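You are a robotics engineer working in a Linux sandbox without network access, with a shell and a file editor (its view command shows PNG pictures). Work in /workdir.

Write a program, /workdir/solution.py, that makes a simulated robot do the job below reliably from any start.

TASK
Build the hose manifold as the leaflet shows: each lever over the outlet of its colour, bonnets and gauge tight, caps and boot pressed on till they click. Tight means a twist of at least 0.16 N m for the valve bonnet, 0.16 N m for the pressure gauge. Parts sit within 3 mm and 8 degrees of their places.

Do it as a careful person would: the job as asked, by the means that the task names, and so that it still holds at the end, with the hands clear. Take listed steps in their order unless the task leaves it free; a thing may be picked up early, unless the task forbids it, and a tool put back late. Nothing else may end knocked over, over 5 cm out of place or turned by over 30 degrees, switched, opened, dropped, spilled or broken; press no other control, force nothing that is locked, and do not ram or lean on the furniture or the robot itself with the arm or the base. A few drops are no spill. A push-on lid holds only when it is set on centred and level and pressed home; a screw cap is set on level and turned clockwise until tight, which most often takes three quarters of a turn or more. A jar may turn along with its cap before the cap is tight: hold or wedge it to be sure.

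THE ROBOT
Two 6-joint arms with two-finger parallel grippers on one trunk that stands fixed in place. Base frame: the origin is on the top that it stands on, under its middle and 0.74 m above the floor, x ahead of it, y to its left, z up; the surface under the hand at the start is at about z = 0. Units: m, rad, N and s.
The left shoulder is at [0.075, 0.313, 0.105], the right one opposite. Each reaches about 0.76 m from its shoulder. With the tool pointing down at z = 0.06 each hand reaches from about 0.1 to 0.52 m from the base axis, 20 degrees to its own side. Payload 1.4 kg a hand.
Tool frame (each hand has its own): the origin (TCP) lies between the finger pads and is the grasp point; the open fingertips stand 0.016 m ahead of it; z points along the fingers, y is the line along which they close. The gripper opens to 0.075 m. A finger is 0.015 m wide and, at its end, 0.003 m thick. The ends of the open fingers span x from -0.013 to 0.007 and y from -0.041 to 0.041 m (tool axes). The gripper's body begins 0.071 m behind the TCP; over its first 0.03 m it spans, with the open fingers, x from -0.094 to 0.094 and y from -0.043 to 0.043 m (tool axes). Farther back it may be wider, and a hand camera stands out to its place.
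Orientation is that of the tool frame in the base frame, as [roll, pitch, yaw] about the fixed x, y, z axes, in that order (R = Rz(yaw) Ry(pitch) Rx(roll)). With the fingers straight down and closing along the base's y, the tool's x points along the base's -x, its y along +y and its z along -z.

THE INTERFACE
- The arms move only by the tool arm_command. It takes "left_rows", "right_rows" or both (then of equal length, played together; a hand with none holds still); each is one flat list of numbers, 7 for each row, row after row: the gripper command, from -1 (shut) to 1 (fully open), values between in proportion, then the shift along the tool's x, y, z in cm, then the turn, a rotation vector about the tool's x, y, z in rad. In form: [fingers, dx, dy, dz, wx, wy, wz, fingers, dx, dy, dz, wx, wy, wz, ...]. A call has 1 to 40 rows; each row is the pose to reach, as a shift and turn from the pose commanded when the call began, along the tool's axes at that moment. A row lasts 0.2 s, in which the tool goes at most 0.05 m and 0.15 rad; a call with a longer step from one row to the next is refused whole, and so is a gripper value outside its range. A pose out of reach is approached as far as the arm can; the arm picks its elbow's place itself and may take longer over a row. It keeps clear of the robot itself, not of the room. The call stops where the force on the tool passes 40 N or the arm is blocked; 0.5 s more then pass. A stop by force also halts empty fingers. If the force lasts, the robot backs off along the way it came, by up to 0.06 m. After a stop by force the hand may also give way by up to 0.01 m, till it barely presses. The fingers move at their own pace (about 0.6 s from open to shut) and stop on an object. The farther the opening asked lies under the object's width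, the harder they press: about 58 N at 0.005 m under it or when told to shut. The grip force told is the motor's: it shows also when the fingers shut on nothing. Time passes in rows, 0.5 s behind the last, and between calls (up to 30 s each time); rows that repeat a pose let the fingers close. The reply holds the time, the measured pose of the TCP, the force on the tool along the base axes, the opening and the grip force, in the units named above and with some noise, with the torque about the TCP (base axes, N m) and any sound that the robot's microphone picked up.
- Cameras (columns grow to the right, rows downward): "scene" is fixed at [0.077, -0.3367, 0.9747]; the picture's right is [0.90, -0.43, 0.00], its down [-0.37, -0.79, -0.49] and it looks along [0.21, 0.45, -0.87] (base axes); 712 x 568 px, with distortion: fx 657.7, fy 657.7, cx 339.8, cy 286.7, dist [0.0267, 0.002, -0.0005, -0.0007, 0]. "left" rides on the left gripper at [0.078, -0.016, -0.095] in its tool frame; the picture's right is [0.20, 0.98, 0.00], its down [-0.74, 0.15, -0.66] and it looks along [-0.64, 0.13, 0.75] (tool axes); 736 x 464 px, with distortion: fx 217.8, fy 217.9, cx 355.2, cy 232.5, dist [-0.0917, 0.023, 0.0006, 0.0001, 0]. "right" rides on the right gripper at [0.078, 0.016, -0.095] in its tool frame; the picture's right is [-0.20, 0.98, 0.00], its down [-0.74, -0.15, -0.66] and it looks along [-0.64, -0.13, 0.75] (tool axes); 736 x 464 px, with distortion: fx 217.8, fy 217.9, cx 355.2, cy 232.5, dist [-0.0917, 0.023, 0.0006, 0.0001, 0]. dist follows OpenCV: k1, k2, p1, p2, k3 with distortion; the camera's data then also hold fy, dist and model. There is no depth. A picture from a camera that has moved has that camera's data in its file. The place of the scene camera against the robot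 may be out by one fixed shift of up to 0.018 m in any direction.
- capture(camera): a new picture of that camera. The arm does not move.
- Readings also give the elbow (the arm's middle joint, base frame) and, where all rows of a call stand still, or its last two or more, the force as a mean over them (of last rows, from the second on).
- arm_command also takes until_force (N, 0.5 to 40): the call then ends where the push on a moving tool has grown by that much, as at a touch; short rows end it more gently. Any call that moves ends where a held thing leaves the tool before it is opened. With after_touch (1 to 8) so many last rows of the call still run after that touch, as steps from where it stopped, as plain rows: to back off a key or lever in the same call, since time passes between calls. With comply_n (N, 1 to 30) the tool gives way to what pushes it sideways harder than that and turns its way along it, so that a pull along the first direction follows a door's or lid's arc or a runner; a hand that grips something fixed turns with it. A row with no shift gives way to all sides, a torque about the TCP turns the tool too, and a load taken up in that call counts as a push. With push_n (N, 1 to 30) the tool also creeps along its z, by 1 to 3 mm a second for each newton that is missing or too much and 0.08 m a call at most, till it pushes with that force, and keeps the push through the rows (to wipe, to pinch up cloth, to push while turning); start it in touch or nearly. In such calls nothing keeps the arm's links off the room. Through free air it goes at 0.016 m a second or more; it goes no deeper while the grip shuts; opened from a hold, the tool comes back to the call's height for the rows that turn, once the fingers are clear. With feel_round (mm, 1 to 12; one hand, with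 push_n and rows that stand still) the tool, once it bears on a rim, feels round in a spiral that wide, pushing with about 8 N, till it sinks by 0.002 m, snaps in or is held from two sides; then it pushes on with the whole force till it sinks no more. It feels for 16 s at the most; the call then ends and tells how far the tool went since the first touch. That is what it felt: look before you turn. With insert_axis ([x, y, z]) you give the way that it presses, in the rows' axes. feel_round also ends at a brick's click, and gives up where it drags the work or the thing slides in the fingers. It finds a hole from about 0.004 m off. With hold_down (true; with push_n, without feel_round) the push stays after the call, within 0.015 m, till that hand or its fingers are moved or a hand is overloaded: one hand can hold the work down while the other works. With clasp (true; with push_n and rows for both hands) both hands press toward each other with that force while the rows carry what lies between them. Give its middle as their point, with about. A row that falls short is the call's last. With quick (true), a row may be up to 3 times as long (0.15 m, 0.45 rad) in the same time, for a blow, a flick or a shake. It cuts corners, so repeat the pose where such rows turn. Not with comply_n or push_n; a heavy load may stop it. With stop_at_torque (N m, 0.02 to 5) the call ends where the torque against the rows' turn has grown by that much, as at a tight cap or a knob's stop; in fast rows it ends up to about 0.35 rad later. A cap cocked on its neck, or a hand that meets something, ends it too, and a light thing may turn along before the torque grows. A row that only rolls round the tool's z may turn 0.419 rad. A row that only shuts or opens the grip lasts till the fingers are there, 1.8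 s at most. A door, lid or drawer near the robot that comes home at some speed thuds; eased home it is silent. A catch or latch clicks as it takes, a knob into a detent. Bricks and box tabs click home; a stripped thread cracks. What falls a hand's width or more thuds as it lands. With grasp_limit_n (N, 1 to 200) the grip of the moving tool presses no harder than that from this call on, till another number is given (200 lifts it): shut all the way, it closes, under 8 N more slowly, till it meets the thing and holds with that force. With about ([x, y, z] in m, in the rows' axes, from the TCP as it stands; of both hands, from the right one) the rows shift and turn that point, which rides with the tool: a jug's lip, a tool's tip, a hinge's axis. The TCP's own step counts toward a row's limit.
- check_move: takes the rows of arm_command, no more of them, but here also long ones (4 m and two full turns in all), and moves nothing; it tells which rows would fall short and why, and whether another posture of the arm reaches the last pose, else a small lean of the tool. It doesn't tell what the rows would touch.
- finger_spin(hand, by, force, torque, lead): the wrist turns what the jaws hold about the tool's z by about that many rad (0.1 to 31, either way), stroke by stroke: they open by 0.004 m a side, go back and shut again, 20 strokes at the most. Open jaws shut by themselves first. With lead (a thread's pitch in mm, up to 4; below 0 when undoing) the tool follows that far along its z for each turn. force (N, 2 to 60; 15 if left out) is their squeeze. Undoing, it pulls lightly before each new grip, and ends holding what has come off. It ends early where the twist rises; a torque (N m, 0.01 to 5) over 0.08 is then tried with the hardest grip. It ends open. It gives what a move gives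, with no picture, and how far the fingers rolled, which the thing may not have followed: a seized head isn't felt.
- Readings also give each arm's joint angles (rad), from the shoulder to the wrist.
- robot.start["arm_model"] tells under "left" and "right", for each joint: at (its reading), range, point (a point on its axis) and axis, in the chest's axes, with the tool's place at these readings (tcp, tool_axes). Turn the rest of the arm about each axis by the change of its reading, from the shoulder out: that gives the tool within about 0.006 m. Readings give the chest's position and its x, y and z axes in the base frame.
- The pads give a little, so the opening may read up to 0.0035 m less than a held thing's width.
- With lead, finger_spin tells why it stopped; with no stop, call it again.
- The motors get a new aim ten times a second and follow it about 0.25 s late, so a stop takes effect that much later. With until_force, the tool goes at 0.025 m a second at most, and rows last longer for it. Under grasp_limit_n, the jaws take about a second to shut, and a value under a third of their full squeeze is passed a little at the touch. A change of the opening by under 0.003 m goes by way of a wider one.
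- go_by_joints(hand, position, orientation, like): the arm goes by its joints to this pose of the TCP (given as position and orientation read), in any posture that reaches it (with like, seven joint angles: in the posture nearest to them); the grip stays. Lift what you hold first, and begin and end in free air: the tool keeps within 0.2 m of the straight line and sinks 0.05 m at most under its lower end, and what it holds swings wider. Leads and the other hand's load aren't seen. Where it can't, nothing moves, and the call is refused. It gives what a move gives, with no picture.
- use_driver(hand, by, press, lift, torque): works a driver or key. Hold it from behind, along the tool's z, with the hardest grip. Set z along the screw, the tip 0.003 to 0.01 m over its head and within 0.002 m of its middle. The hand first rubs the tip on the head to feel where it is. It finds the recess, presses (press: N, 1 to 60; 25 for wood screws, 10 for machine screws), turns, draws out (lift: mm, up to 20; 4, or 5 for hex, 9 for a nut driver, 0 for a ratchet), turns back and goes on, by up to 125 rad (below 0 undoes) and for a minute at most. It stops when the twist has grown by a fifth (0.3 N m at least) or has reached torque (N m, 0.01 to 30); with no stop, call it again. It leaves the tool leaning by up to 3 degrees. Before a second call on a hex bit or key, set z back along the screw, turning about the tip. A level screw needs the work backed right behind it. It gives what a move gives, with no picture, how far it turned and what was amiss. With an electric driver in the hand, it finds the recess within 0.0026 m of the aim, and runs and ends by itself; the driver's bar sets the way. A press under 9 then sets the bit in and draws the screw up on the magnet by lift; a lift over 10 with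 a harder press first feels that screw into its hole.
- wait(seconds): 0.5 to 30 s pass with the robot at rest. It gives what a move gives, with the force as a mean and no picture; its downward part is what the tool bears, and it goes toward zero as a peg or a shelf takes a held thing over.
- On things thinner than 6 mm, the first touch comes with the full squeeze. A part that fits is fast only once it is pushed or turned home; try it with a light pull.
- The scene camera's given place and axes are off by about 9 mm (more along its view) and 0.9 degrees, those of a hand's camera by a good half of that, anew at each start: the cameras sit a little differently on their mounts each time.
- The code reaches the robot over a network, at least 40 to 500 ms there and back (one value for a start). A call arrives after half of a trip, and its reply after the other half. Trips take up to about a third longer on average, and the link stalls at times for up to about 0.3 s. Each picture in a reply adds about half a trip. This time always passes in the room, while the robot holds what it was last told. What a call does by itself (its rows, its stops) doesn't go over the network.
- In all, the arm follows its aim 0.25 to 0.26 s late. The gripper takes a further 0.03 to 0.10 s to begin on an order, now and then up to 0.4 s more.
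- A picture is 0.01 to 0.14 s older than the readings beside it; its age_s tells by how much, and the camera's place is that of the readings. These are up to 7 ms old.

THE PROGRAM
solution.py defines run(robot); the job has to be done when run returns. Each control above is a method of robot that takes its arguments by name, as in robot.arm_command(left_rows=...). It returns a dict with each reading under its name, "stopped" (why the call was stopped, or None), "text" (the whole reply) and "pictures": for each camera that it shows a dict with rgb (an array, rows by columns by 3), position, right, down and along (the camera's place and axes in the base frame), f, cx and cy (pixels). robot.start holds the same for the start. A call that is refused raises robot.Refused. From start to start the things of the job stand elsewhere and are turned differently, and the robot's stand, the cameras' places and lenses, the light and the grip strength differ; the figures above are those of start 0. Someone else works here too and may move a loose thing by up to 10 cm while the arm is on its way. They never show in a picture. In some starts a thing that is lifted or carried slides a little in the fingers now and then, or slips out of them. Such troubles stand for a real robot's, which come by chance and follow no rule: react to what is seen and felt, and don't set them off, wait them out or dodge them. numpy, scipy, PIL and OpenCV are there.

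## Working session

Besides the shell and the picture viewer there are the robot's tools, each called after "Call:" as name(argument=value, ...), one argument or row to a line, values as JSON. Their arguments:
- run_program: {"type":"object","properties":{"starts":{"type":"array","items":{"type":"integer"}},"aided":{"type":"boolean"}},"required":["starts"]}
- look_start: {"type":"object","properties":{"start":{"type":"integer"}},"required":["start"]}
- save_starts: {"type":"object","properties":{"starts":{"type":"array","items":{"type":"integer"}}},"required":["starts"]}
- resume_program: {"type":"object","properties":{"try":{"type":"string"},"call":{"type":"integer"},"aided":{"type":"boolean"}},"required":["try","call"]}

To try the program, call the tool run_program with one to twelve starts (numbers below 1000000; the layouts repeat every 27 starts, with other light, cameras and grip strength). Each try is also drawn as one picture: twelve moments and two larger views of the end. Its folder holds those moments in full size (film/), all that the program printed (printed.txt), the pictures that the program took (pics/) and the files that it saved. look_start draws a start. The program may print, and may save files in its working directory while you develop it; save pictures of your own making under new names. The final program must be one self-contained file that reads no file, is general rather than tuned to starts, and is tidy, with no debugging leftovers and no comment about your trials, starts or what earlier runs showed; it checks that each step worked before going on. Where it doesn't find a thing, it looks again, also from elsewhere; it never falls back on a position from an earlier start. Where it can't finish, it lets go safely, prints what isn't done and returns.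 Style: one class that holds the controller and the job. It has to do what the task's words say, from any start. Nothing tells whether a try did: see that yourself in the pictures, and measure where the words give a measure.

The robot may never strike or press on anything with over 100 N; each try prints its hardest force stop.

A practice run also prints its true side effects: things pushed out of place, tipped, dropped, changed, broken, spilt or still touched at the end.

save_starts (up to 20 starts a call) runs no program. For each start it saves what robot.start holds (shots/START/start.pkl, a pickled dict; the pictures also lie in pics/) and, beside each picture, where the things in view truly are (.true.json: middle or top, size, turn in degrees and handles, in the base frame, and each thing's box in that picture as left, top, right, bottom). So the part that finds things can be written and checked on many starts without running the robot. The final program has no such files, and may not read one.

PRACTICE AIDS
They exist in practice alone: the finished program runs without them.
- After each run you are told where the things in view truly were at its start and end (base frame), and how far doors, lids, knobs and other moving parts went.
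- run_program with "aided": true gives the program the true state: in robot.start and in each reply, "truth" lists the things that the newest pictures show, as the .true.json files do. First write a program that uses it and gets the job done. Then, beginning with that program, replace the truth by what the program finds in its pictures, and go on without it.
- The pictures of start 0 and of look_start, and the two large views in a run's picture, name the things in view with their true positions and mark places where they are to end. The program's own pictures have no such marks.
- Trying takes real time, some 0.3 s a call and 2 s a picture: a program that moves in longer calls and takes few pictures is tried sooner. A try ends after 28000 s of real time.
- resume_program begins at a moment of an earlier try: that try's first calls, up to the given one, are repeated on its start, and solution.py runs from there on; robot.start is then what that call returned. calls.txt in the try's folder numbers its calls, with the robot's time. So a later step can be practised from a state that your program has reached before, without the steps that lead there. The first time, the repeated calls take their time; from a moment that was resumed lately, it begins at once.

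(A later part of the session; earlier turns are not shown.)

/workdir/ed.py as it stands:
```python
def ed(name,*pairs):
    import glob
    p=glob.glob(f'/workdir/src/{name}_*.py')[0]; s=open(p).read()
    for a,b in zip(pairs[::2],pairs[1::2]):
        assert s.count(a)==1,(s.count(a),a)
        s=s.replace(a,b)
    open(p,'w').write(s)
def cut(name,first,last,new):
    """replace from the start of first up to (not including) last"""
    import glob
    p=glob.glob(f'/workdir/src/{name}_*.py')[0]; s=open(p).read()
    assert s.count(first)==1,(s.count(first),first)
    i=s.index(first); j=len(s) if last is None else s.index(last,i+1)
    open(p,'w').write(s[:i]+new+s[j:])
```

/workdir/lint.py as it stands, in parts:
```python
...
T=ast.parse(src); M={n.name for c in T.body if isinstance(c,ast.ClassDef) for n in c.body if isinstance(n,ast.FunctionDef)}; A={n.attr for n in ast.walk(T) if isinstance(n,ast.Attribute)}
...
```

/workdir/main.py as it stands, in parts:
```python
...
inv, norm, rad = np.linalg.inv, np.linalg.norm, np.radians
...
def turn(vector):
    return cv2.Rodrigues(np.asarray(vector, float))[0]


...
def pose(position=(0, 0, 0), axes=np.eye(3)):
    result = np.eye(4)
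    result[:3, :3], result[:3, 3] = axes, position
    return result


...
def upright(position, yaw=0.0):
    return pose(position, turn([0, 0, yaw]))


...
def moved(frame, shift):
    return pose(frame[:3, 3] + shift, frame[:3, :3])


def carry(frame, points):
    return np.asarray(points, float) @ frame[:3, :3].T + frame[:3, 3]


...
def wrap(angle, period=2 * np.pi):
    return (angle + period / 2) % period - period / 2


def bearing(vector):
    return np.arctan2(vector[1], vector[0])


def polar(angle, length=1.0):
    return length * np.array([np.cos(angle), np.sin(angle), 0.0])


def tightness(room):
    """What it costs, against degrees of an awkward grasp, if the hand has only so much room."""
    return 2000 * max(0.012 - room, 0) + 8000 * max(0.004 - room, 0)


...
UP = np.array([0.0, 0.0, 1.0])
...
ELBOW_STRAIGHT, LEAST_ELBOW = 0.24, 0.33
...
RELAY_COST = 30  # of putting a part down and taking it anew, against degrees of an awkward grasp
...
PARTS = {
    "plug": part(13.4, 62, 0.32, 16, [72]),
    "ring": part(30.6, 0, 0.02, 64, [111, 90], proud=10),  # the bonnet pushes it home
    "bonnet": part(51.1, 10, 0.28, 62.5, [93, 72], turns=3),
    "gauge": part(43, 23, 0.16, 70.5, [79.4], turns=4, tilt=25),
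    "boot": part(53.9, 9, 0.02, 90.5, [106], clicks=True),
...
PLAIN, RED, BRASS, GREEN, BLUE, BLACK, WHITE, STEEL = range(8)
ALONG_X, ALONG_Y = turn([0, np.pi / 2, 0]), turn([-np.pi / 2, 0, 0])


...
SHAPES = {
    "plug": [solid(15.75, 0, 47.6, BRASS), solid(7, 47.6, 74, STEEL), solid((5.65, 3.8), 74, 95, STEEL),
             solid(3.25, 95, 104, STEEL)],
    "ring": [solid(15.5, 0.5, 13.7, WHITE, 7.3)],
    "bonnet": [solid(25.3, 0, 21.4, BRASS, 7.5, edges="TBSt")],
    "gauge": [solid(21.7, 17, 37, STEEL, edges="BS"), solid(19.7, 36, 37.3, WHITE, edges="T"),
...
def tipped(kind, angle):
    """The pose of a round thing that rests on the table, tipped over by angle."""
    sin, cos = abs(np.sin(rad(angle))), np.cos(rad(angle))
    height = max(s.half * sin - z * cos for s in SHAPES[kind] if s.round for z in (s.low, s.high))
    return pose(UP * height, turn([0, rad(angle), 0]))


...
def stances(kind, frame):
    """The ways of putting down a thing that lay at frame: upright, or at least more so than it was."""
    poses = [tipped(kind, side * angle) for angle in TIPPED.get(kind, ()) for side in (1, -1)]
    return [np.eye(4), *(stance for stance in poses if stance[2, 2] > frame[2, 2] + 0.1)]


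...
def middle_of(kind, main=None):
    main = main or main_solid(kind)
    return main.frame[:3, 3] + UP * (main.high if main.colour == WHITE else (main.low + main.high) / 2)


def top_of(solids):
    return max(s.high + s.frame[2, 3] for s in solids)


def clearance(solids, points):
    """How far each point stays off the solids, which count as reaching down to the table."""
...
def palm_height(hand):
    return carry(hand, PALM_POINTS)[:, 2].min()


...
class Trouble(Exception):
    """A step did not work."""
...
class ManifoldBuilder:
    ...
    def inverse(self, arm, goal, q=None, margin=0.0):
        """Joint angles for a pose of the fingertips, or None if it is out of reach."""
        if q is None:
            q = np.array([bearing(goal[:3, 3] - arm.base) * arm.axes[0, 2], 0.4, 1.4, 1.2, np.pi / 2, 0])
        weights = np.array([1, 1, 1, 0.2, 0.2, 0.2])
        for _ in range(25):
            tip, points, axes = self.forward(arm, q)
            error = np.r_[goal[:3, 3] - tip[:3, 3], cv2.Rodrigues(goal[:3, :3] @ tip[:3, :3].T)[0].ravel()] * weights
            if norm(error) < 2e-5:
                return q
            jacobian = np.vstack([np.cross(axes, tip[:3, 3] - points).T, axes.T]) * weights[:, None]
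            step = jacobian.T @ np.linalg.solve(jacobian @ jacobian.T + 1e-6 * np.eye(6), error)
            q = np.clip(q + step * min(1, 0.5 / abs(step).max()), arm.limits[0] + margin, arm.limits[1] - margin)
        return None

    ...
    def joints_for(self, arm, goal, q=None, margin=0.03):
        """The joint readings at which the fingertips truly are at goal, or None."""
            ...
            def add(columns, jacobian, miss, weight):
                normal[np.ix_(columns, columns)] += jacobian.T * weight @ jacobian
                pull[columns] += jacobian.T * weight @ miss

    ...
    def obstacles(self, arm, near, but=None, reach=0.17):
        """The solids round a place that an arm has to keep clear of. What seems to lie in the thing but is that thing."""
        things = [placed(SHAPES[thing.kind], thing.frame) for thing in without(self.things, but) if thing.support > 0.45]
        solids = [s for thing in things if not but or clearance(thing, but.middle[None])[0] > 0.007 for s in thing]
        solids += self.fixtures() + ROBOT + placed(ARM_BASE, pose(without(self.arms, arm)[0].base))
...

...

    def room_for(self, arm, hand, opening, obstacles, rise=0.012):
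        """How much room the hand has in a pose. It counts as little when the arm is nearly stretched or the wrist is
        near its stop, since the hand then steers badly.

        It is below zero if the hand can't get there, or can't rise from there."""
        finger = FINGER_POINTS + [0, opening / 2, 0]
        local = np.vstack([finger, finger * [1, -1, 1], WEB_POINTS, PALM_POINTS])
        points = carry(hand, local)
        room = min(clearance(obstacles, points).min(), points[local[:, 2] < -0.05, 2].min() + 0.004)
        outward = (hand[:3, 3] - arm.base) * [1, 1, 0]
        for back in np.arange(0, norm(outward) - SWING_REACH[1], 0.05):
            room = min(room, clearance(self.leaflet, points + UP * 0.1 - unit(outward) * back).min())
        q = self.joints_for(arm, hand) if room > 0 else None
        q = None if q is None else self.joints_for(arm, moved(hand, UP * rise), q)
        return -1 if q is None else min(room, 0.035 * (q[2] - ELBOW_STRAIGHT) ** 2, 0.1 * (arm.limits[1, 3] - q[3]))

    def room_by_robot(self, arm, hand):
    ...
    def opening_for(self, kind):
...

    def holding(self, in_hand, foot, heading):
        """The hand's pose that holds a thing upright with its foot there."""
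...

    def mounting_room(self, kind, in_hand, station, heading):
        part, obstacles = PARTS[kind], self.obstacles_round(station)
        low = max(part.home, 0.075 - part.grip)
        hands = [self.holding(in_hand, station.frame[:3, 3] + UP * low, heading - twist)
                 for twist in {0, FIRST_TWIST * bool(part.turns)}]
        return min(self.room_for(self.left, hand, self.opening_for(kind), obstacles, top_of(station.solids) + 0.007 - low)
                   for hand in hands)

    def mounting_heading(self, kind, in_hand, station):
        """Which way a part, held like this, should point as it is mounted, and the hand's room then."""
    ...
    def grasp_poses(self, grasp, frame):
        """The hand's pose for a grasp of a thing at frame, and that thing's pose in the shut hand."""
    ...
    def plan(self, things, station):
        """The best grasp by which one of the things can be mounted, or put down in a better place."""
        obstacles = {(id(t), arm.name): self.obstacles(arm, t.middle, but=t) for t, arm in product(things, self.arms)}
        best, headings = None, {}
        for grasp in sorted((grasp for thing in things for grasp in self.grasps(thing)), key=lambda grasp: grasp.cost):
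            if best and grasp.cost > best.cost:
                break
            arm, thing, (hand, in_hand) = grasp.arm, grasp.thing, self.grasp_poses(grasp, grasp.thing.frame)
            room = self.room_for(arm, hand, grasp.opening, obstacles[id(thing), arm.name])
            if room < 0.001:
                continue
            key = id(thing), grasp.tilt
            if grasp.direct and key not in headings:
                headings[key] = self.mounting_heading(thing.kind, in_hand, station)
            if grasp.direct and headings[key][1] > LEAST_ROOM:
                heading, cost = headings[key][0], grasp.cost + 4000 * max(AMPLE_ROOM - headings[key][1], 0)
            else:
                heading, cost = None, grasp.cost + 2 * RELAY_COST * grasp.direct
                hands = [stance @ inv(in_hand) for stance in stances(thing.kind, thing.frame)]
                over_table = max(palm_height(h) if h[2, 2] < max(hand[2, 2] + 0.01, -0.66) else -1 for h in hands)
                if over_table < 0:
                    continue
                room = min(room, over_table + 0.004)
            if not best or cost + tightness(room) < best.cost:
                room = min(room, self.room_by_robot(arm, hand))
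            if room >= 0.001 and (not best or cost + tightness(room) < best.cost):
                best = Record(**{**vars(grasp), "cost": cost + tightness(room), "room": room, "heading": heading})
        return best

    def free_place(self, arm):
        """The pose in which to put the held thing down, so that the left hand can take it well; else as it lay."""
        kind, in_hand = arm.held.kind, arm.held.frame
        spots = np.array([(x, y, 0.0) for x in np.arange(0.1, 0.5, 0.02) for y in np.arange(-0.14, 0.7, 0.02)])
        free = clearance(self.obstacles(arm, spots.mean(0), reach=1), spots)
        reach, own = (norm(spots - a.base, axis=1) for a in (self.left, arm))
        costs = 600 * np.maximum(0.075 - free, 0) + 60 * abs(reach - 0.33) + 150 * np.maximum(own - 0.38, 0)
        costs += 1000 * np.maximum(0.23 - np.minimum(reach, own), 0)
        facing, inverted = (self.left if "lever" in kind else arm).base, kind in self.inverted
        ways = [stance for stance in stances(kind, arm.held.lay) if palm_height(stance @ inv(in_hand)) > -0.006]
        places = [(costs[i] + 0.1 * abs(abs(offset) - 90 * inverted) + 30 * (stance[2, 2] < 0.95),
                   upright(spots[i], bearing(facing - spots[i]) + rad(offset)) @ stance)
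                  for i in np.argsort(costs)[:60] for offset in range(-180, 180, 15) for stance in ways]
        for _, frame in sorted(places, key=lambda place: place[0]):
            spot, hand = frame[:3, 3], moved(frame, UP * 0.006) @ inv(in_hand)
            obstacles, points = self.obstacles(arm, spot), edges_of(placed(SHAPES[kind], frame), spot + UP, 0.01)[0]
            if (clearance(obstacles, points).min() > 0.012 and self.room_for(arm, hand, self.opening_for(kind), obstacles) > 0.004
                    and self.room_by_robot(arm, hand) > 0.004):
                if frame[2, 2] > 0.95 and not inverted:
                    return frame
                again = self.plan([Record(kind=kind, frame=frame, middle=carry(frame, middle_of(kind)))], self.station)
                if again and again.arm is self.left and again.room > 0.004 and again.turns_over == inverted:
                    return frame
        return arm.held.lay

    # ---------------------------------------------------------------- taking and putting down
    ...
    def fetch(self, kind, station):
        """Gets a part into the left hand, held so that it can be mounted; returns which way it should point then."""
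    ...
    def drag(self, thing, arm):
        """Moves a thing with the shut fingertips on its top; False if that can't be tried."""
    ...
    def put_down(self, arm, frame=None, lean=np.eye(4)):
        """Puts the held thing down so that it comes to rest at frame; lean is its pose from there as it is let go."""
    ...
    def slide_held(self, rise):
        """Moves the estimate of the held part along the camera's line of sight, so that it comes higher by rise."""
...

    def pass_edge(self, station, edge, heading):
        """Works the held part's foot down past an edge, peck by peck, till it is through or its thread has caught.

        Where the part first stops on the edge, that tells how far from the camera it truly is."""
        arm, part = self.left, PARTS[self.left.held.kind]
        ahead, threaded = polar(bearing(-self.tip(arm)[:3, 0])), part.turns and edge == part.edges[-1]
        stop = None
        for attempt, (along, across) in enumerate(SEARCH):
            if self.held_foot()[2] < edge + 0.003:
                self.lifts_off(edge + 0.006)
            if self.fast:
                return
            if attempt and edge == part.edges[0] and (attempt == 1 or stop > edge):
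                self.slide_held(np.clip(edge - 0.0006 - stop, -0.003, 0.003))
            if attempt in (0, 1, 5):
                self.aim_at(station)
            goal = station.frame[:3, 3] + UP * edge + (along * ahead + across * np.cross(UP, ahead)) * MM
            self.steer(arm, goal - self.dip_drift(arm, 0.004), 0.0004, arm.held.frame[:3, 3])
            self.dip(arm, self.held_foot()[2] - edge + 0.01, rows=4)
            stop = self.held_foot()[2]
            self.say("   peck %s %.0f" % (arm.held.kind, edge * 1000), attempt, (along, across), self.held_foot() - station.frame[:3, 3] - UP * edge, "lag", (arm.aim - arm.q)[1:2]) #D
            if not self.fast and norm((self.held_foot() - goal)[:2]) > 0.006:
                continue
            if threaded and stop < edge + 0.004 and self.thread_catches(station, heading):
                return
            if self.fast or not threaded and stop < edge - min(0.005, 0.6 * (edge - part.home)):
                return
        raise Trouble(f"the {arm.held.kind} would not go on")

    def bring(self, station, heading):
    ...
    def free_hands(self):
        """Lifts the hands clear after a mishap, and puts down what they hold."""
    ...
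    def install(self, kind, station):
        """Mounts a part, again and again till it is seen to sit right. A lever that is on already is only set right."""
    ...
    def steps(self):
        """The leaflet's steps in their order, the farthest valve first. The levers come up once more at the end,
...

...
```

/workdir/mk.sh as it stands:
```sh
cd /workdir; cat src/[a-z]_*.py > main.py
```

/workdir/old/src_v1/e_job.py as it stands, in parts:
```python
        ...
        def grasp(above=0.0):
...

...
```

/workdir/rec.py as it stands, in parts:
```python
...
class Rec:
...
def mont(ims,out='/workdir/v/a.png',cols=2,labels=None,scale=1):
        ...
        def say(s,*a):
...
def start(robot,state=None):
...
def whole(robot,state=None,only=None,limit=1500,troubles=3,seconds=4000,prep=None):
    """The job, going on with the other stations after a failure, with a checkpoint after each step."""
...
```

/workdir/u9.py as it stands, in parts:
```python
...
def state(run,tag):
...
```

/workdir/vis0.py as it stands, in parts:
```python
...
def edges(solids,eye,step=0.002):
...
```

```bash
cd /workdir; head -9 runs/047_start168/printed.txt | cut -c1-150; cat u9.py | head -30; cat > z4.py <<'E'
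from rec import *
from main import *
import main,u9
for tag in ('survey','plug_blue'):
    b=u9.state('46.168',tag); st=b.valves[0]; print(tag,st.frame[:3,3],b.left.errors[:6],b.left.errors[18:])
    for kind in ('plug','ring','bonnet','cap'):
      for tilt in (22,25,28,31,37,43):
        g=Record(thing=Record(kind=kind),tilt=rad(tilt),yaw=0,along=0); hand,ih=b.grasp_poses(g,np.eye(4))
        h,room=b.mounting_heading(kind,ih,st)
        q=b.joints_for(b.left,b.holding(ih,st.frame[:3,3]+UP*(PARTS[kind].edges[0]+0.004),h))
        print(kind,tilt,'%.0f %.1f'%(np.degrees(wrap(h-bearing(b.left.base-st.frame[:3,3]))),room*1000),q)
E
python3 z4.py
```

```text
[-0.9    0.715  0.7    1.4  ] [ -3. -24.  30. -23.  -6.   1.] sum -17 [0.345 0.663 0.164] [-7. -8. -7.] every row is in reach True
[-0.9   0.77  0.6   1.42] [ -3. -19.  14. -12.  -7.   1.] sum -18 [0.352 0.672 0.167] [-7. -8. -7.] every row is in reach True
[-0.9    0.825  0.5    1.45 ] [ -2.  10. -32.   6.  -7.   0.] sum -16 [0.36  0.681 0.166] [2. 4. 3.] every row is in reach True
[-0.9    0.852  0.45   1.47 ] [ -2.   1. -31.   2.  -7.   0.] sum -28 [0.362 0.683 0.169] [-6. -6. -4.] every row is in reach True
[-0.9   0.88  0.4   1.47] [ -2.  29. -88.   5.  -7.   0.] sum -54 [0.37  0.694 0.172] [-4. -4. -2.] every row is in reach True
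[-0.9    0.902  0.36   1.47 ] [  -2.   53. -127.   51.   -7.   -0.] sum -23 [0.37  0.694 0.168] [0. 0. 0.] every row is in reach True
[-0.9    0.902  0.36   1.5  ] [ -2.  14. -53. -18.  -7.   0.] sum -57 [0.37  0.694 0.17 ] [-2. -4. -1.] every row is in reach True
[-0.9    0.902  0.36   1.52 ] [ -2.  -3. -11. -56.  -7.   0.] sum -71 [0.369 0.693 0.168] [-2. -1. -0.] every row is in reach True
[-0.9    0.902  0.36   1.4  ] [ -2.  -3. -20.  40.  -7.  -1.] sum 17 [0.374 0.698 0.171] [-2. -4. -1.] every row is in reach True
from off import *
def state(run,tag):
    L=load(run); b=ManifoldBuilder.__new__(ManifoldBuilder); b.__dict__.update(pickle.load(open(rundir(run)+f'/state_{tag}.pkl','rb'))); b.robot=Fake(L); b.L=L; b.say=b.show=lambda *a:0; b.__dict__.setdefault('inverted',set()); return b
if __name__=='__main__':
  ims=[]
  for run,tag,i,P in (('35.50','survey',65,(.5125,.7738)),('35.33','plug_green',114,(.619,.641)),('35.47','plug_blue',88,(.61,.55)),('35.48','plug_blue',92,(.176,.448)),('35.49','plug_blue',94,(.346,.654)),('35.34','survey',68,(.1595,.3315))):
    b=state(run,tag); v=view(b,i); t=min(b.things,key=lambda t:norm(t.middle[:2]-P)); S=SHAPES[t.kind][:2]; items=[(S,t.frame)]
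    for search in (6,20):
        f,e=fit(v,S,t.frame,[0.01,0.01,0.004,0.012,0.012,0],search,pivot=middle_of(t.kind)); print(run,search,'%.2f'%e,(1000*(f-t.frame)[:3,3]).round(1),np.round(colour_match(v,S,f),2))
    px=project(v,t.middle); roi=(px[0]-60,px[1]-60,120,120); ims.append(draw(v,items+[(S,f,'',())],2,roi))
    ims.append(draw(Record(image=PAL[v.colours].astype(np.float32),open=v.open),[],2,roi,mask=True))
  mont(ims,cols=6)
survey [0.5424 0.2513 0.    ] [ 0.0032  0.0196  0.0023  0.0252 -0.0024  0.0067] [-0.0005  0.0021  0.0028 -0.0042 -0.0154]
plug 22 0 7.9 [ 0.1037  0.7224  0.7426  1.2594  1.578  -0.0018]
plug 25 0 14.2 [ 0.1039  0.6315  0.9087  1.1307  1.5783 -0.0019]
plug 28 0 13.8 [ 0.104   0.5565  1.0446  1.0167  1.5786 -0.0021]
plug 31 0 13.4 [ 0.1041  0.4909  1.1633  0.9104  1.5788 -0.0023]
plug 37 0 12.6 [ 0.1043  0.3786  1.3696  0.7101  1.5794 -0.0027]
plug 43 0 11.1 [ 0.1046  0.2848  1.5495  0.5179  1.5799 -0.0032]
ring 22 0 15.0 [ 0.1036  0.6933  0.8731  1.1576  1.5779 -0.0019]
ring 25 0 15.0 [ 0.1037  0.6169  1.0105  1.0435  1.5782 -0.0021]
ring 28 0 15.0 [ 0.1038  0.5504  1.1295  0.9378  1.5785 -0.0022]
ring 31 0 15.0 [ 0.104   0.4908  1.2368  0.837   1.5788 -0.0024]
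ring 37 0 15.0 [ 0.1042  0.3869  1.4278  0.6436  1.5793 -0.0028]
ring 43 0 8.3 [ 0.1044  0.2995  1.5975  0.4553  1.5798 -0.0033]
bonnet 22 18 11.6 [0.1216 0.6863 0.9291 1.1275 1.6969 0.2996]
bonnet 25 18 11.2 [0.1283 0.6165 1.0559 1.0202 1.7152 0.2993]
bonnet 28 18 10.8 [0.1352 0.5551 1.1679 0.9193 1.7338 0.298 ]
bonnet 31 18 10.4 [0.1423 0.4998 1.2698 0.8223 1.7527 0.2958]
bonnet 37 6 9.6 [0.1211 0.3818 1.4876 0.5923 1.647  0.0877]
bonnet 43 6 8.9 [0.1262 0.2986 1.6546 0.403  1.6598 0.0833]
cap 22 0 24.1 [ 0.1037  0.7089  0.81    1.2054  1.5779 -0.0019]
cap 25 0 31.1 [ 0.1038  0.6268  0.9581  1.0861  1.5782 -0.002 ]
cap 28 0 38.3 [ 0.1039  0.5568  1.0835  0.9774  1.5785 -0.0022]
cap 31 0 45.6 [ 0.104   0.4947  1.1951  0.8748  1.5788 -0.0024]
cap 37 0 47.2 [ 0.1043  0.3872  1.3918  0.6794  1.5794 -0.0028]
cap 43 0 37.4 [ 0.1045  0.2969  1.5651  0.4903  1.5799 -0.0033]
plug_blue [0.5429 0.2497 0.    ] [ 0.0044  0.0146 -0.002   0.0319 -0.0024  0.0063] [-0.0005  0.0012  0.0001 -0.0042 -0.0165]
plug 22 0 6.9 [ 0.1038  0.7383  0.7121  1.273   1.5771 -0.0032]
plug 25 -12 8.1 [ 0.0868  0.6531  0.8693  1.1573  1.4825 -0.2093]
plug 28 36 11.0 [0.1642 0.6647 0.8553 1.1983 1.8793 0.6259]
plug 31 36 9.9 [0.1773 0.6014 0.9748 1.1009 1.9153 0.6245]
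plug 37 -36 13.7 [ 0.0039  0.4953  1.1775  0.9185  1.1666 -0.6232]
plug 43 -36 12.2 [-0.0232  0.411   1.3479  0.7472  1.0927 -0.6081]
ring 22 0 9.8 [ 0.1037  0.7052  0.8506  1.1674  1.5771 -0.0033]
ring 25 24 11.9 [0.1353 0.6617 0.9304 1.1178 1.7617 0.41  ]
ring 28 36 9.7 [0.1615 0.645  0.9645 1.1078 1.8783 0.6232]
ring 31 36 11.1 [0.1743 0.5903 1.0668 1.0189 1.9141 0.6215]
ring 37 -36 12.8 [ 0.0074  0.4949  1.2484  0.8466  1.1683 -0.6198]
ring 43 -36 14.2 [-0.0189  0.4175  1.4059  0.6808  1.095  -0.6041]
bonnet 22 -18 10.1 [ 0.0846  0.698   0.9067  1.1384  1.4514 -0.3221]
bonnet 25 29 8.1 [0.1437 0.6582 0.9816 1.0904 1.801  0.5089]
bonnet 28 -18 5.0 [ 0.0706  0.5642  1.1506  0.9279  1.4134 -0.3209]
bonnet 31 -18 5.6 [ 0.0634  0.5082  1.2539  0.8306  1.394  -0.319 ]
bonnet 37 -18 4.9 [ 0.0484  0.4108  1.4387  0.6426  1.3542 -0.3119]
bonnet 43 -18 2.5 [ 0.0329  0.3295  1.6035  0.4581  1.3139 -0.3003]
cap 22 0 23.2 [ 0.1037  0.7223  0.7843  1.2166  1.5771 -0.0032]
cap 25 0 30.2 [ 0.1038  0.6376  0.938   1.0945  1.5773 -0.0034]
cap 28 0 27.9 [ 0.1039  0.5661  1.0665  0.9843  1.5775 -0.0035]
cap 31 0 21.8 [ 0.1039  0.503   1.1801  0.8806  1.5777 -0.0037]
cap 37 0 19.5 [ 0.1041  0.3942  1.3793  0.684   1.578  -0.004 ]
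cap 43 0 10.5 [ 0.1042  0.303   1.5543  0.4943  1.5783 -0.0044]
```

```bash
cd /workdir; cat off.py; cat runs/045_start168/pics/542_left.json | head -c 600; python3 - <<'E'
import cv2,glob,rec
d='runs/045_start168/pics/'
I=(239,241,243,245,542,544,546,548,550,552,554,557,559,561,563,565,567,569,571,573)
ims=[cv2.imread(d+'%03d_left.png'%i)[:360,:,::-1] for i in I]
rec.mont(ims,cols=4,labels=I,scale=0.52)
E
```

```text
from main import *
from rec import *
class Fake:
    def __init__(s,L): s.L=L; s.start=L[0][2]; s.i=0
    def capture(s,camera): r=s.L[s.i][2]; pixels(r['pictures'][camera]); return r
def builder(run):
    L=load(run); b=ManifoldBuilder(Fake(L)); b.L=L; b.say=b.show=lambda *a:0; return b
def view(b,i):
    name,kw,r=b.L[i]; a=b.left if kw['camera']=='left' else b.right
    m=next(x[2] for x in b.L[i::-1] if 'left_width' in x[2]); a.aim=np.array(m[a.name+'_joint angles'])[JOINTS]; b.note(a,m)
    b.robot.i=i; v=b.look(a); v.i=i; v.truth=r.get('truth'); return v
def caps(b): return [i for i,x in enumerate(b.L) if x[0]=='capture']
def draw(v,items,sc=1,roi=None,mask=False):
    im=v.image.copy()
    if mask: im[~v.open]=im[~v.open]*0.5+[0,60,60]
    if roi is not None:
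        x,y,w,h=[int(k) for k in roi]; x=int(np.clip(x,0,736-w));y=int(np.clip(y,0,464-h)); im=im[y:y+h,x:x+w]
    else: x=y=0
    im=cv2.resize(im,None,fx=sc,fy=sc,interpolation=cv2.INTER_CUBIC).clip(0,255).astype(np.uint8)
    for it in items:
        px=outline(v,it[0],it[1],it[3] if len(it)>3 else ())[1]
        for p in px: cv2.circle(im,tuple(int(k) for k in np.round(((p-[x,y]+.5)*sc-.5)*16)),8,(255,0,255) if len(it)<4 else (0,255,255),-1,cv2.LINE_AA,4)
        if len(it)>2 and it[2] and len(px): cv2.putText(im,it[2],tuple(int(k) for k in ((px.max(0)-[x,y])*sc)),0,0.4,(0,0,255),1)
    return im
PAL=np.array([(128,128,128),(255,0,0),(220,170,0),(0,200,0),(0,0,255),(0,0,0),(255,255,255)],np.uint8)
def resumed(run,state):
    L=load(run); b=ManifoldBuilder.__new__(ManifoldBuilder); b.__dict__.update(pickle.load(open(rundir(state[0])+f'/state_{state[1]}.pkl','rb')))
    b.robot=Fake(L); b.L=L; b.say=b.show=lambda *a:0; return b
{"position": [0.1661, 0.1923, 0.2481], "right": [0.2675, 0.9632, -0.0287], "down": [0.6951, -0.1722, 0.698], "along": [0.6673, -0.2066, -0.7156], "f": 217.8, "cx": 355.2, "cy": 232.5, "fy": 217.9, "dist": [-0.0917, 0.023, 0.0006, 0.0001, 0], "model": "radial", "age_s": 0.125}
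```

View /workdir/v/a.png

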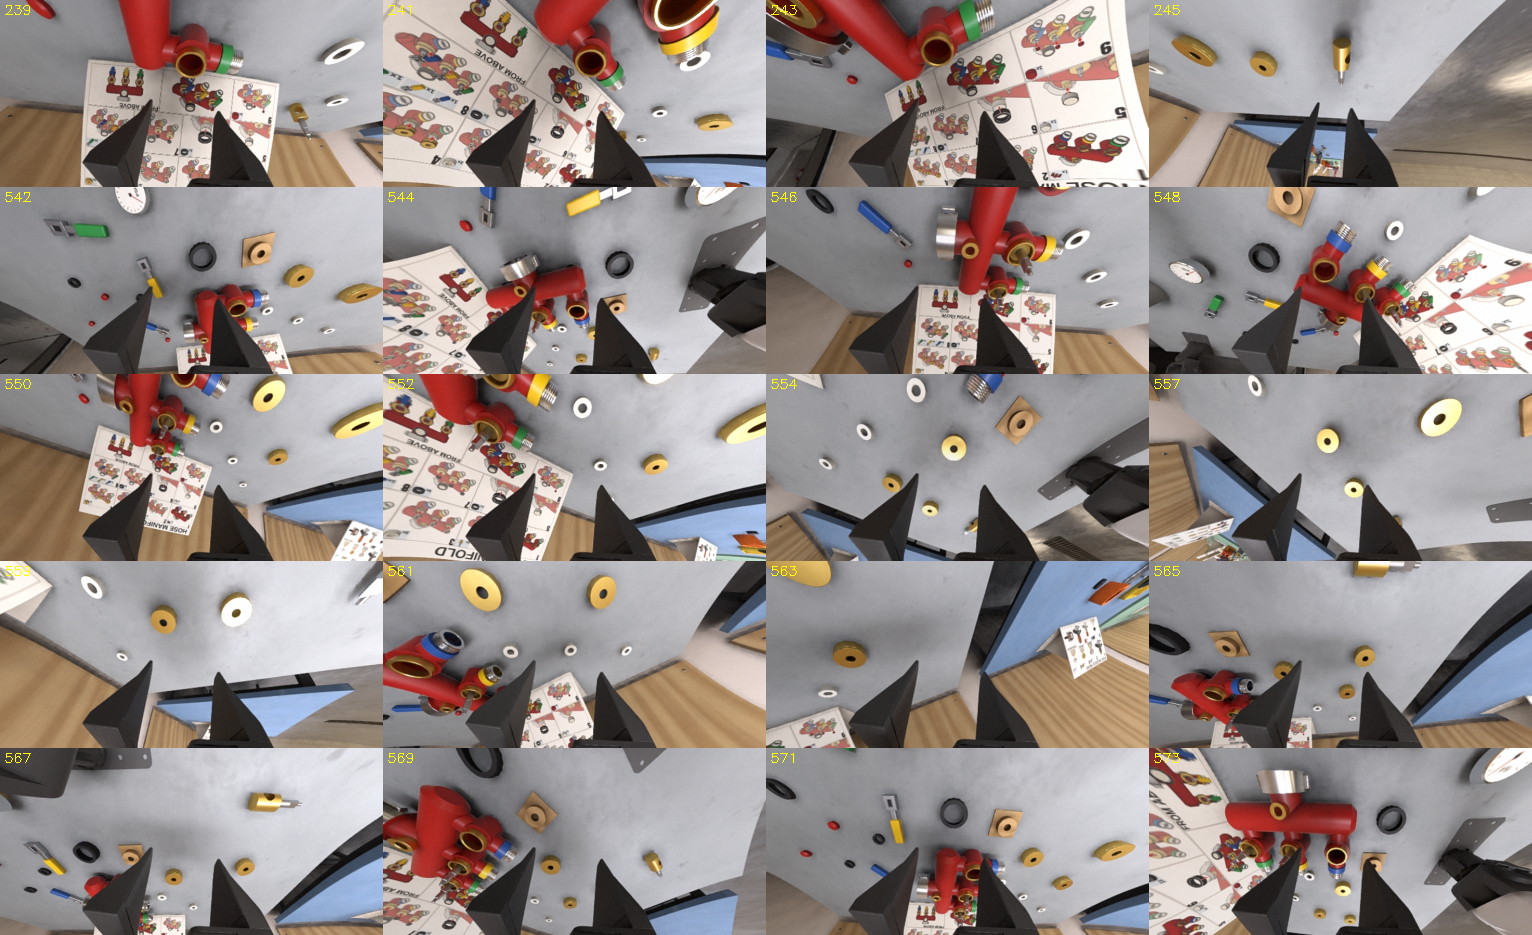

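```bash
cd /workdir; export OMP_NUM_THREADS=1 OPENBLAS_NUM_THREADS=1; cat > z5.py <<'E'
from rec import *
from main import *
import main,u9
b=u9.state('46.168','survey'); b.things=[]; b.room_by_robot=lambda *a:1.0; b.station=b.valves[1]
for kind,angles in (('plug',(90,)),('bonnet',(90,180)),('gauge',(47,90,180))):
  for angle in angles:
    for r in (0.2,0.28,0.36,0.44,0.52):
        out=[]
        for h in range(0,181 if angle<180 else 1,30):
            f=upright(b.left.base+polar(rad(60),r),rad(60+h))@tipped(kind,angle); t=Record(kind=kind,frame=f,middle=carry(f,middle_of(kind)))
            g=b.plan([t],b.port if kind=='gauge' else b.station)
            out.append('   --    ' if g is None else '%4.0f%s r%2.0f'%(np.degrees(g.tilt),'D' if g.heading is not None else ' ' if getattr(g,'rights',1) else 'T',min(99,g.room*1000)))
        print(kind,angle,r,'|'.join(out),flush=True)
E
time python3 z5.py
```

```text
plug 90 0.2    --    |   --    | -44  r 6| -44  r 9|  43  r14|   --    |   --    
plug 90 0.28    --    |   --    |   --    | -44  r 9|  43  r14|  43  r 9|   --    
plug 90 0.36    --    |   --    |   --    | -44  r 9|  43  r14|  43  r14|  43  r14
plug 90 0.44    --    |   --    |   --    |   --    |  43  r14|  43  r14|  43  r14
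plug 90 0.52    --    |   --    |   --    |   --    |  43  r14|  43  r14|  43  r14
bonnet 90 0.2    --    |   --    | -47  r12| -47  r12|  46  r13|  43  r 6|  43  r 6
bonnet 90 0.28    --    |   --    |   --    |  43  r 6|  46  r13|  46  r13|  46  r13
bonnet 90 0.36    --    |   --    |   --    |  46  r13|  46  r13|  46  r13|  46  r13
bonnet 90 0.44    --    |   --    |   --    |  46  r 8|  46  r13|  46  r13|  46  r13
bonnet 90 0.52    --    |   --    |   --    |   --    |  46  r13|  46  r13|  46  r13
bonnet 180 0.2   43  r14
bonnet 180 0.28   43  r14
bonnet 180 0.36   43  r14
bonnet 180 0.44   43  r14
bonnet 180 0.52   43  r14
gauge 47 0.2  -23D r24| -23D r28| -23D r38| -23D r41| -23D r30| -26D r18|  25  r40
gauge 47 0.28  -20D r13| -23D r14| -23D r29| -23D r44| -23D r44|  25  r43|  25  r43
gauge 47 0.36    1  r12|   1  r12| -20D r16| -23D r43| -23D r44|  25  r59|  25  r59
gauge 47 0.44    1  r 6|   1  r 9|   1  r12| -23D r25| -23D r44|  25  r59|  25  r59
gauge 47 0.52    --    |   --    |   --    |   --    | -23D r29|  25  r32|  25  r39
gauge 90 0.2    1  r17|   1  r17|   1  r17|  25  r43|  25  r27|  25  r36|  25  r37
gauge 90 0.28    1  r17|   1  r17|   1  r17|  25  r48|  25  r59|  25  r43|  25  r43
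gauge 90 0.36    1  r17|   1  r17|   1  r17|  25  r42|  25  r59|  25  r59|  25  r59
gauge 90 0.44    4  r 9|   4  r10|   1  r17|  25  r25|  25  r55|  25  r59|  25  r59
gauge 90 0.52    --    |   --    |   --    |   --    |  25  r14|  25  r34|  25  r42
gauge 180 0.2   43  r15
gauge 180 0.28   43  r15
gauge 180 0.36   43  r15
gauge 180 0.44   43  r15
gauge 180 0.52   43  r15
real	0m31.848s
user	0m31.723s
sys	0m0.092s
```

```bash
cd /workdir; export OMP_NUM_THREADS=1 OPENBLAS_NUM_THREADS=1; cp -r src old/src_045; python3 - <<'E'
from ed import *
ed('b','ALONG_X, ALONG_Y = turn([0, np.pi / 2, 0]), turn([-np.pi / 2, 0, 0])\n','')
ed('e','''    def room_for(self, arm, hand, opening, obstacles, rise=0.012):
        """How much room the hand has in a pose. It counts as little when the arm is nearly stretched or the wrist is
        near its stop, since the hand then steers badly.
''','''    def room_for(self, arm, hand, opening, obstacles, rise=0.012, fine=False):
        """How much room the hand has in a pose. It counts as little when the arm is nearly stretched or the wrist is
        near its stop, since the hand then steers badly; fine work needs the elbow bent further.
''',
'''        return -1 if q is None else min(room, 0.035 * (q[2] - ELBOW_STRAIGHT) ** 2, 0.1 * (arm.limits[1, 3] - q[3]))
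''','''        if q is None:
            return -1
        elbow = q[2] - ELBOW_STRAIGHT
        return min(room, 0.035 * elbow ** 2, 0.012 * elbow if fine else 1, 0.1 * (arm.limits[1, 3] - q[3]))
''',
'''        return min(self.room_for(self.left, hand, self.opening_for(kind), obstacles, top_of(station.solids) + 0.007 - low)
                   for hand in hands)
''','''        rise = top_of(station.solids) + 0.007 - low
        return min(self.room_for(self.left, hand, self.opening_for(kind), obstacles, rise, fine=True) for hand in hands)
''',
'''        """The best grasp by which one of the things can be mounted, or put down in a better place."""
''','''        """The best grasp by which one of the things can be mounted, or put down in a better place. A thing on its side
        that no grasp sets more upright is only turned to lie better."""
''',
'''            key = id(thing), grasp.tilt
''','''            key, only_turns = (id(thing), grasp.tilt), False
''',
'''                if over_table < 0:
                    continue
                room = min(room, over_table + 0.004)
''','''                only_turns = over_table < 0
                if only_turns and abs(thing.frame[2, 2]) > 0.95:
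                    continue
                cost, room = (cost + 4 * RELAY_COST, room) if only_turns else (cost, min(room, over_table + 0.004))
''',
'''                best = Record(**{**vars(grasp), "cost": cost + tightness(room), "room": room, "heading": heading})
''','''                best = Record(**{**vars(grasp), "cost": cost + tightness(room)}, room=room, heading=heading, only_turns=only_turns)
''',
'''        kind, in_hand = arm.held.kind, arm.held.frame
        spots''','''        kind, in_hand, lay = arm.held.kind, arm.held.frame, arm.held.lay
        spots''',
'''        ways = [stance for stance in stances(kind, arm.held.lay) if palm_height(stance @ inv(in_hand)) > -0.006]
        places = [(costs[i] + 0.1 * abs(abs(offset) - 90 * inverted) + 30 * (stance[2, 2] < 0.95),
''','''        ways = [stance for stance in stances(kind, lay) if palm_height(stance @ inv(in_hand)) > -0.006]
        if abs(lay[2, 2]) < 0.95:
            ways.append(inv(upright(lay[:3, 3] * [1, 1, 0], bearing(lay[:3, 2]))) @ lay)
        places = [(costs[i] + 0.1 * abs(abs(offset) - 90 * inverted) + 100 * (1 - stance[2, 2]),
''',
'''                if again and again.arm is self.left and again.room > 0.004 and again.turns_over == inverted:
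                    return frame
        return arm.held.lay
''','''                if again and again.arm is self.left and again.room > 0.004 and again.turns_over == inverted and not again.only_turns:
                    return frame
        return lay
''',
'''        stop = None
        for attempt''','''        stop, slid = None, 0.0
        for attempt''',
'''                self.slide_held(np.clip(edge - 0.0006 - stop, -0.003, 0.003))
''','''                rise = np.clip(edge - 0.0006 - stop, max(-0.003, -0.007 - slid), 0.003)
                self.slide_held(rise)
                slid += rise
''',
'''        raise Trouble(f"the {arm.held.kind} would not go on")
''','''        self.slide_held(-slid)
        raise Trouble(f"the {arm.held.kind} would not go on")
''')
E
sh mk.sh; sed -i "s/' ' if getattr(g,'rights',1) else 'T'/'T' if g.only_turns else ' '/" z5.py; time python3 z5.py
```

```text
plug 90 0.2   10T r65|  10T r65| -44  r 6| -44  r 9|  43  r14|  10T r15|  10T r18
plug 90 0.28   10T r65|  10T r65|  10T r65| -44  r 9|  43  r14|  43  r 9|  10T r65
plug 90 0.36   10T r45|  10T r49|  10T r57| -44  r 9|  43  r14|  43  r14|  43  r14
plug 90 0.44   13T r11|  13T r14|  10T r18|  10T r32|  43  r14|  43  r14|  43  r14
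plug 90 0.52   31T r14|  31T r12|  37T r13|   --    |  43  r14|  43  r14|  43  r14
bonnet 90 0.2   10T r65|  10T r65| -47  r12| -47  r12|  46  r13|  43  r 6|  43  r 6
bonnet 90 0.28   10T r72|  10T r70|  10T r64|  43  r 6|  46  r13|  46  r13|  46  r13
bonnet 90 0.36   10T r65|  10T r63|  10T r57|  46  r13|  46  r13|  46  r13|  46  r13
bonnet 90 0.44   10T r28|  10T r29|  10T r30|  46  r 8|  46  r13|  46  r13|  46  r13
bonnet 90 0.52   22T r16|  22T r13|  31T r14|   --    |  46  r13|  46  r13|  46  r13
bonnet 180 0.2   43  r14
bonnet 180 0.28   43  r14
bonnet 180 0.36   43  r14
bonnet 180 0.44   43  r14
bonnet 180 0.52   43  r14
gauge 47 0.2  -23D r24| -23D r28| -23D r38| -23D r41| -23D r30| -26D r18|  25  r40
gauge 47 0.28  -20D r13| -23D r14| -23D r29| -23D r44| -23D r44|  25  r43|  25  r43
gauge 47 0.36    1  r12|   1  r12| -20D r16| -23D r43| -23D r44|  25  r59|  25  r59
gauge 47 0.44    1  r 6|   1  r 9|   1  r12| -23D r25| -23D r44|  25  r59|  25  r59
gauge 47 0.52   25T r21|  25T r17|  31T r13|   --    | -23D r29|  25  r32|  25  r39
gauge 90 0.2    1  r17|   1  r17|   1  r17|  25  r43|  25  r27|  25  r36|  25  r37
gauge 90 0.28    1  r17|   1  r17|   1  r17|  25  r48|  25  r59|  25  r43|  25  r43
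gauge 90 0.36    1  r17|   1  r17|   1  r17|  25  r42|  25  r59|  25  r59|  25  r59
gauge 90 0.44    4  r 9|   4  r10|   1  r17|  25  r25|  25  r55|  25  r59|  25  r59
gauge 90 0.52   25T r18|  25T r15|  31T r12|   --    |  25  r14|  25  r34|  25  r42
gauge 180 0.2   43  r15
gauge 180 0.28   43  r15
gauge 180 0.36   43  r15
gauge 180 0.44   43  r15
gauge 180 0.52   43  r15
real	0m38.397s
user	0m38.276s
sys	0m0.082s
```

```bash
cd /workdir; cat >> rec.py <<'E'
def toppling(robot,ways=None,**kw):
    """lets parts fall over on purpose, then mounts just those"""
    import main
    from main import rad,upright,pose,turn,polar,UP,moved,bearing,inv,norm,PARTS,SHAPES,placed,clearance
    B=main.ManifoldBuilder; plan,drag,steps,install=B.plan,B.drag,B.steps,B.install; others=[]
    ok=lambda t: all(norm(t.middle-o)>0.015 for o in others)
    B.plan=lambda b,T,st: plan(b,[t for t in T if ok(t)],st)
    B.drag=lambda b,t,a: ok(t) and drag(b,t,a)
    B.wanted=lambda b,k: 3 if k=='plug' else 1
    B.steps=lambda b:[(k,s) for k,s in steps(b) if k=='plug' and s is not b.valves[0] or k=='gauge']
    rng=np.random.default_rng(int(abs(robot.start['left_position'][1])*1e4))
    def inst(b,kind,st):
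        b.station=st; a=b.left; T=sorted((t for t in b.things if t.kind==kind and t.support>0.7),key=lambda t:abs(norm(t.middle-a.base)-0.33))
        others[:]=[t.middle for t in T[1:]]
        away=bool(rng.random()<0.65); old=PARTS[kind].tilt; PARTS[kind].tilt=28 if away else 7
        lean=rad(38 if kind=='plug' else 48)*(-1 if away else 1); off=rad(rng.uniform(-70,70))
        try:
            b.fetch(kind,st); PARTS[kind].tilt=old
            spots=np.array([(x,y,0.) for x in np.arange(.1,.5,.02) for y in np.arange(-.1,.7,.02)]); r=norm(spots-a.base,axis=1)
            ob=b.obstacles(a,spots.mean(0),reach=1); free=clearance(ob,spots)
            R=SHAPES['plug'][0].half if kind=='plug' else 0.006
            def stance(i): return upright(spots[i],bearing(a.base-spots[i])+off)@pose(UP*R*abs(np.sin(lean)),turn([0,lean,0]))
            i=next(i for i in np.argsort(-free+abs(r-0.33)*.3) if r[i]>.24 and b.room_for(a,moved(stance(i),UP*.006)@inv(a.held.frame),b.opening_for(kind),ob)>0.003)
            b.say('-- topple',kind,spots[i],'away' if away else 'toward','%.0f'%np.degrees(off))
            flat=upright(spots[i]); b.put_down(a,flat,inv(flat)@stance(i)); b.unsteady.add(kind)
        except (main.Trouble,StopIteration) as e: b.say('TROUBLE tipping',repr(e)); b.free_hands()
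        PARTS[kind].tilt=old
        install(b,kind,st)
    B.install=inst; whole(robot,**kw)
E
cat > solution.py <<'E'
import sys; sys.path.insert(0,'/workdir')
from main import *
import rec
def run(robot): rec.toppling(robot, troubles=4, seconds=1500, limit=900)
E
python3 lint.py; cat sum.sh seg.sh
```

```text
unused globals {'run'}
unused methods set() unknown self set()
#!/bin/sh
# sum.sh RUN [starts]: short account of each try
r=$(printf %03d $1); shift
for d in $(ls -d runs/${r}_start*); do k=${d#*start}; if [ -n "$1" ] && ! echo " $* " | grep -q " $k "; then continue; fi
echo "## $k ($((k%27))): $(grep -E "=====|TROUBLE|FAILED|CRASH|ABORT|END|Stopped|dragged|not seen|gone|search|no room|look2 failed|>>|swing" $d/out.txt | grep -vE "head pan|torque grew|heard: snap|left the tool" | sed -E 's/ +/ /g; s/ real=.*//; s/===== ([a-z]+ lever|[a-z]+) [a-z]+ t=([0-9]+)/\1@\2/; s/(green|yellow|blue) lever/lever/; s/dragged to.*/dragged/; s/stopped in row [0-9]+ //' | cut -c1-80 | tr '\n' ';')"; done
#!/bin/sh
# seg.sh RUN.START from to [grep -v pattern]
r=$(printf %03d ${1%.*}); awk -v a=$2 -v b=$3 '$1>=a && $1<=b' runs/${r}_start${1#*.}/out.txt | grep -vE "head pan|${4:-^$}" | sed -E 's/ +/ /g'
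```

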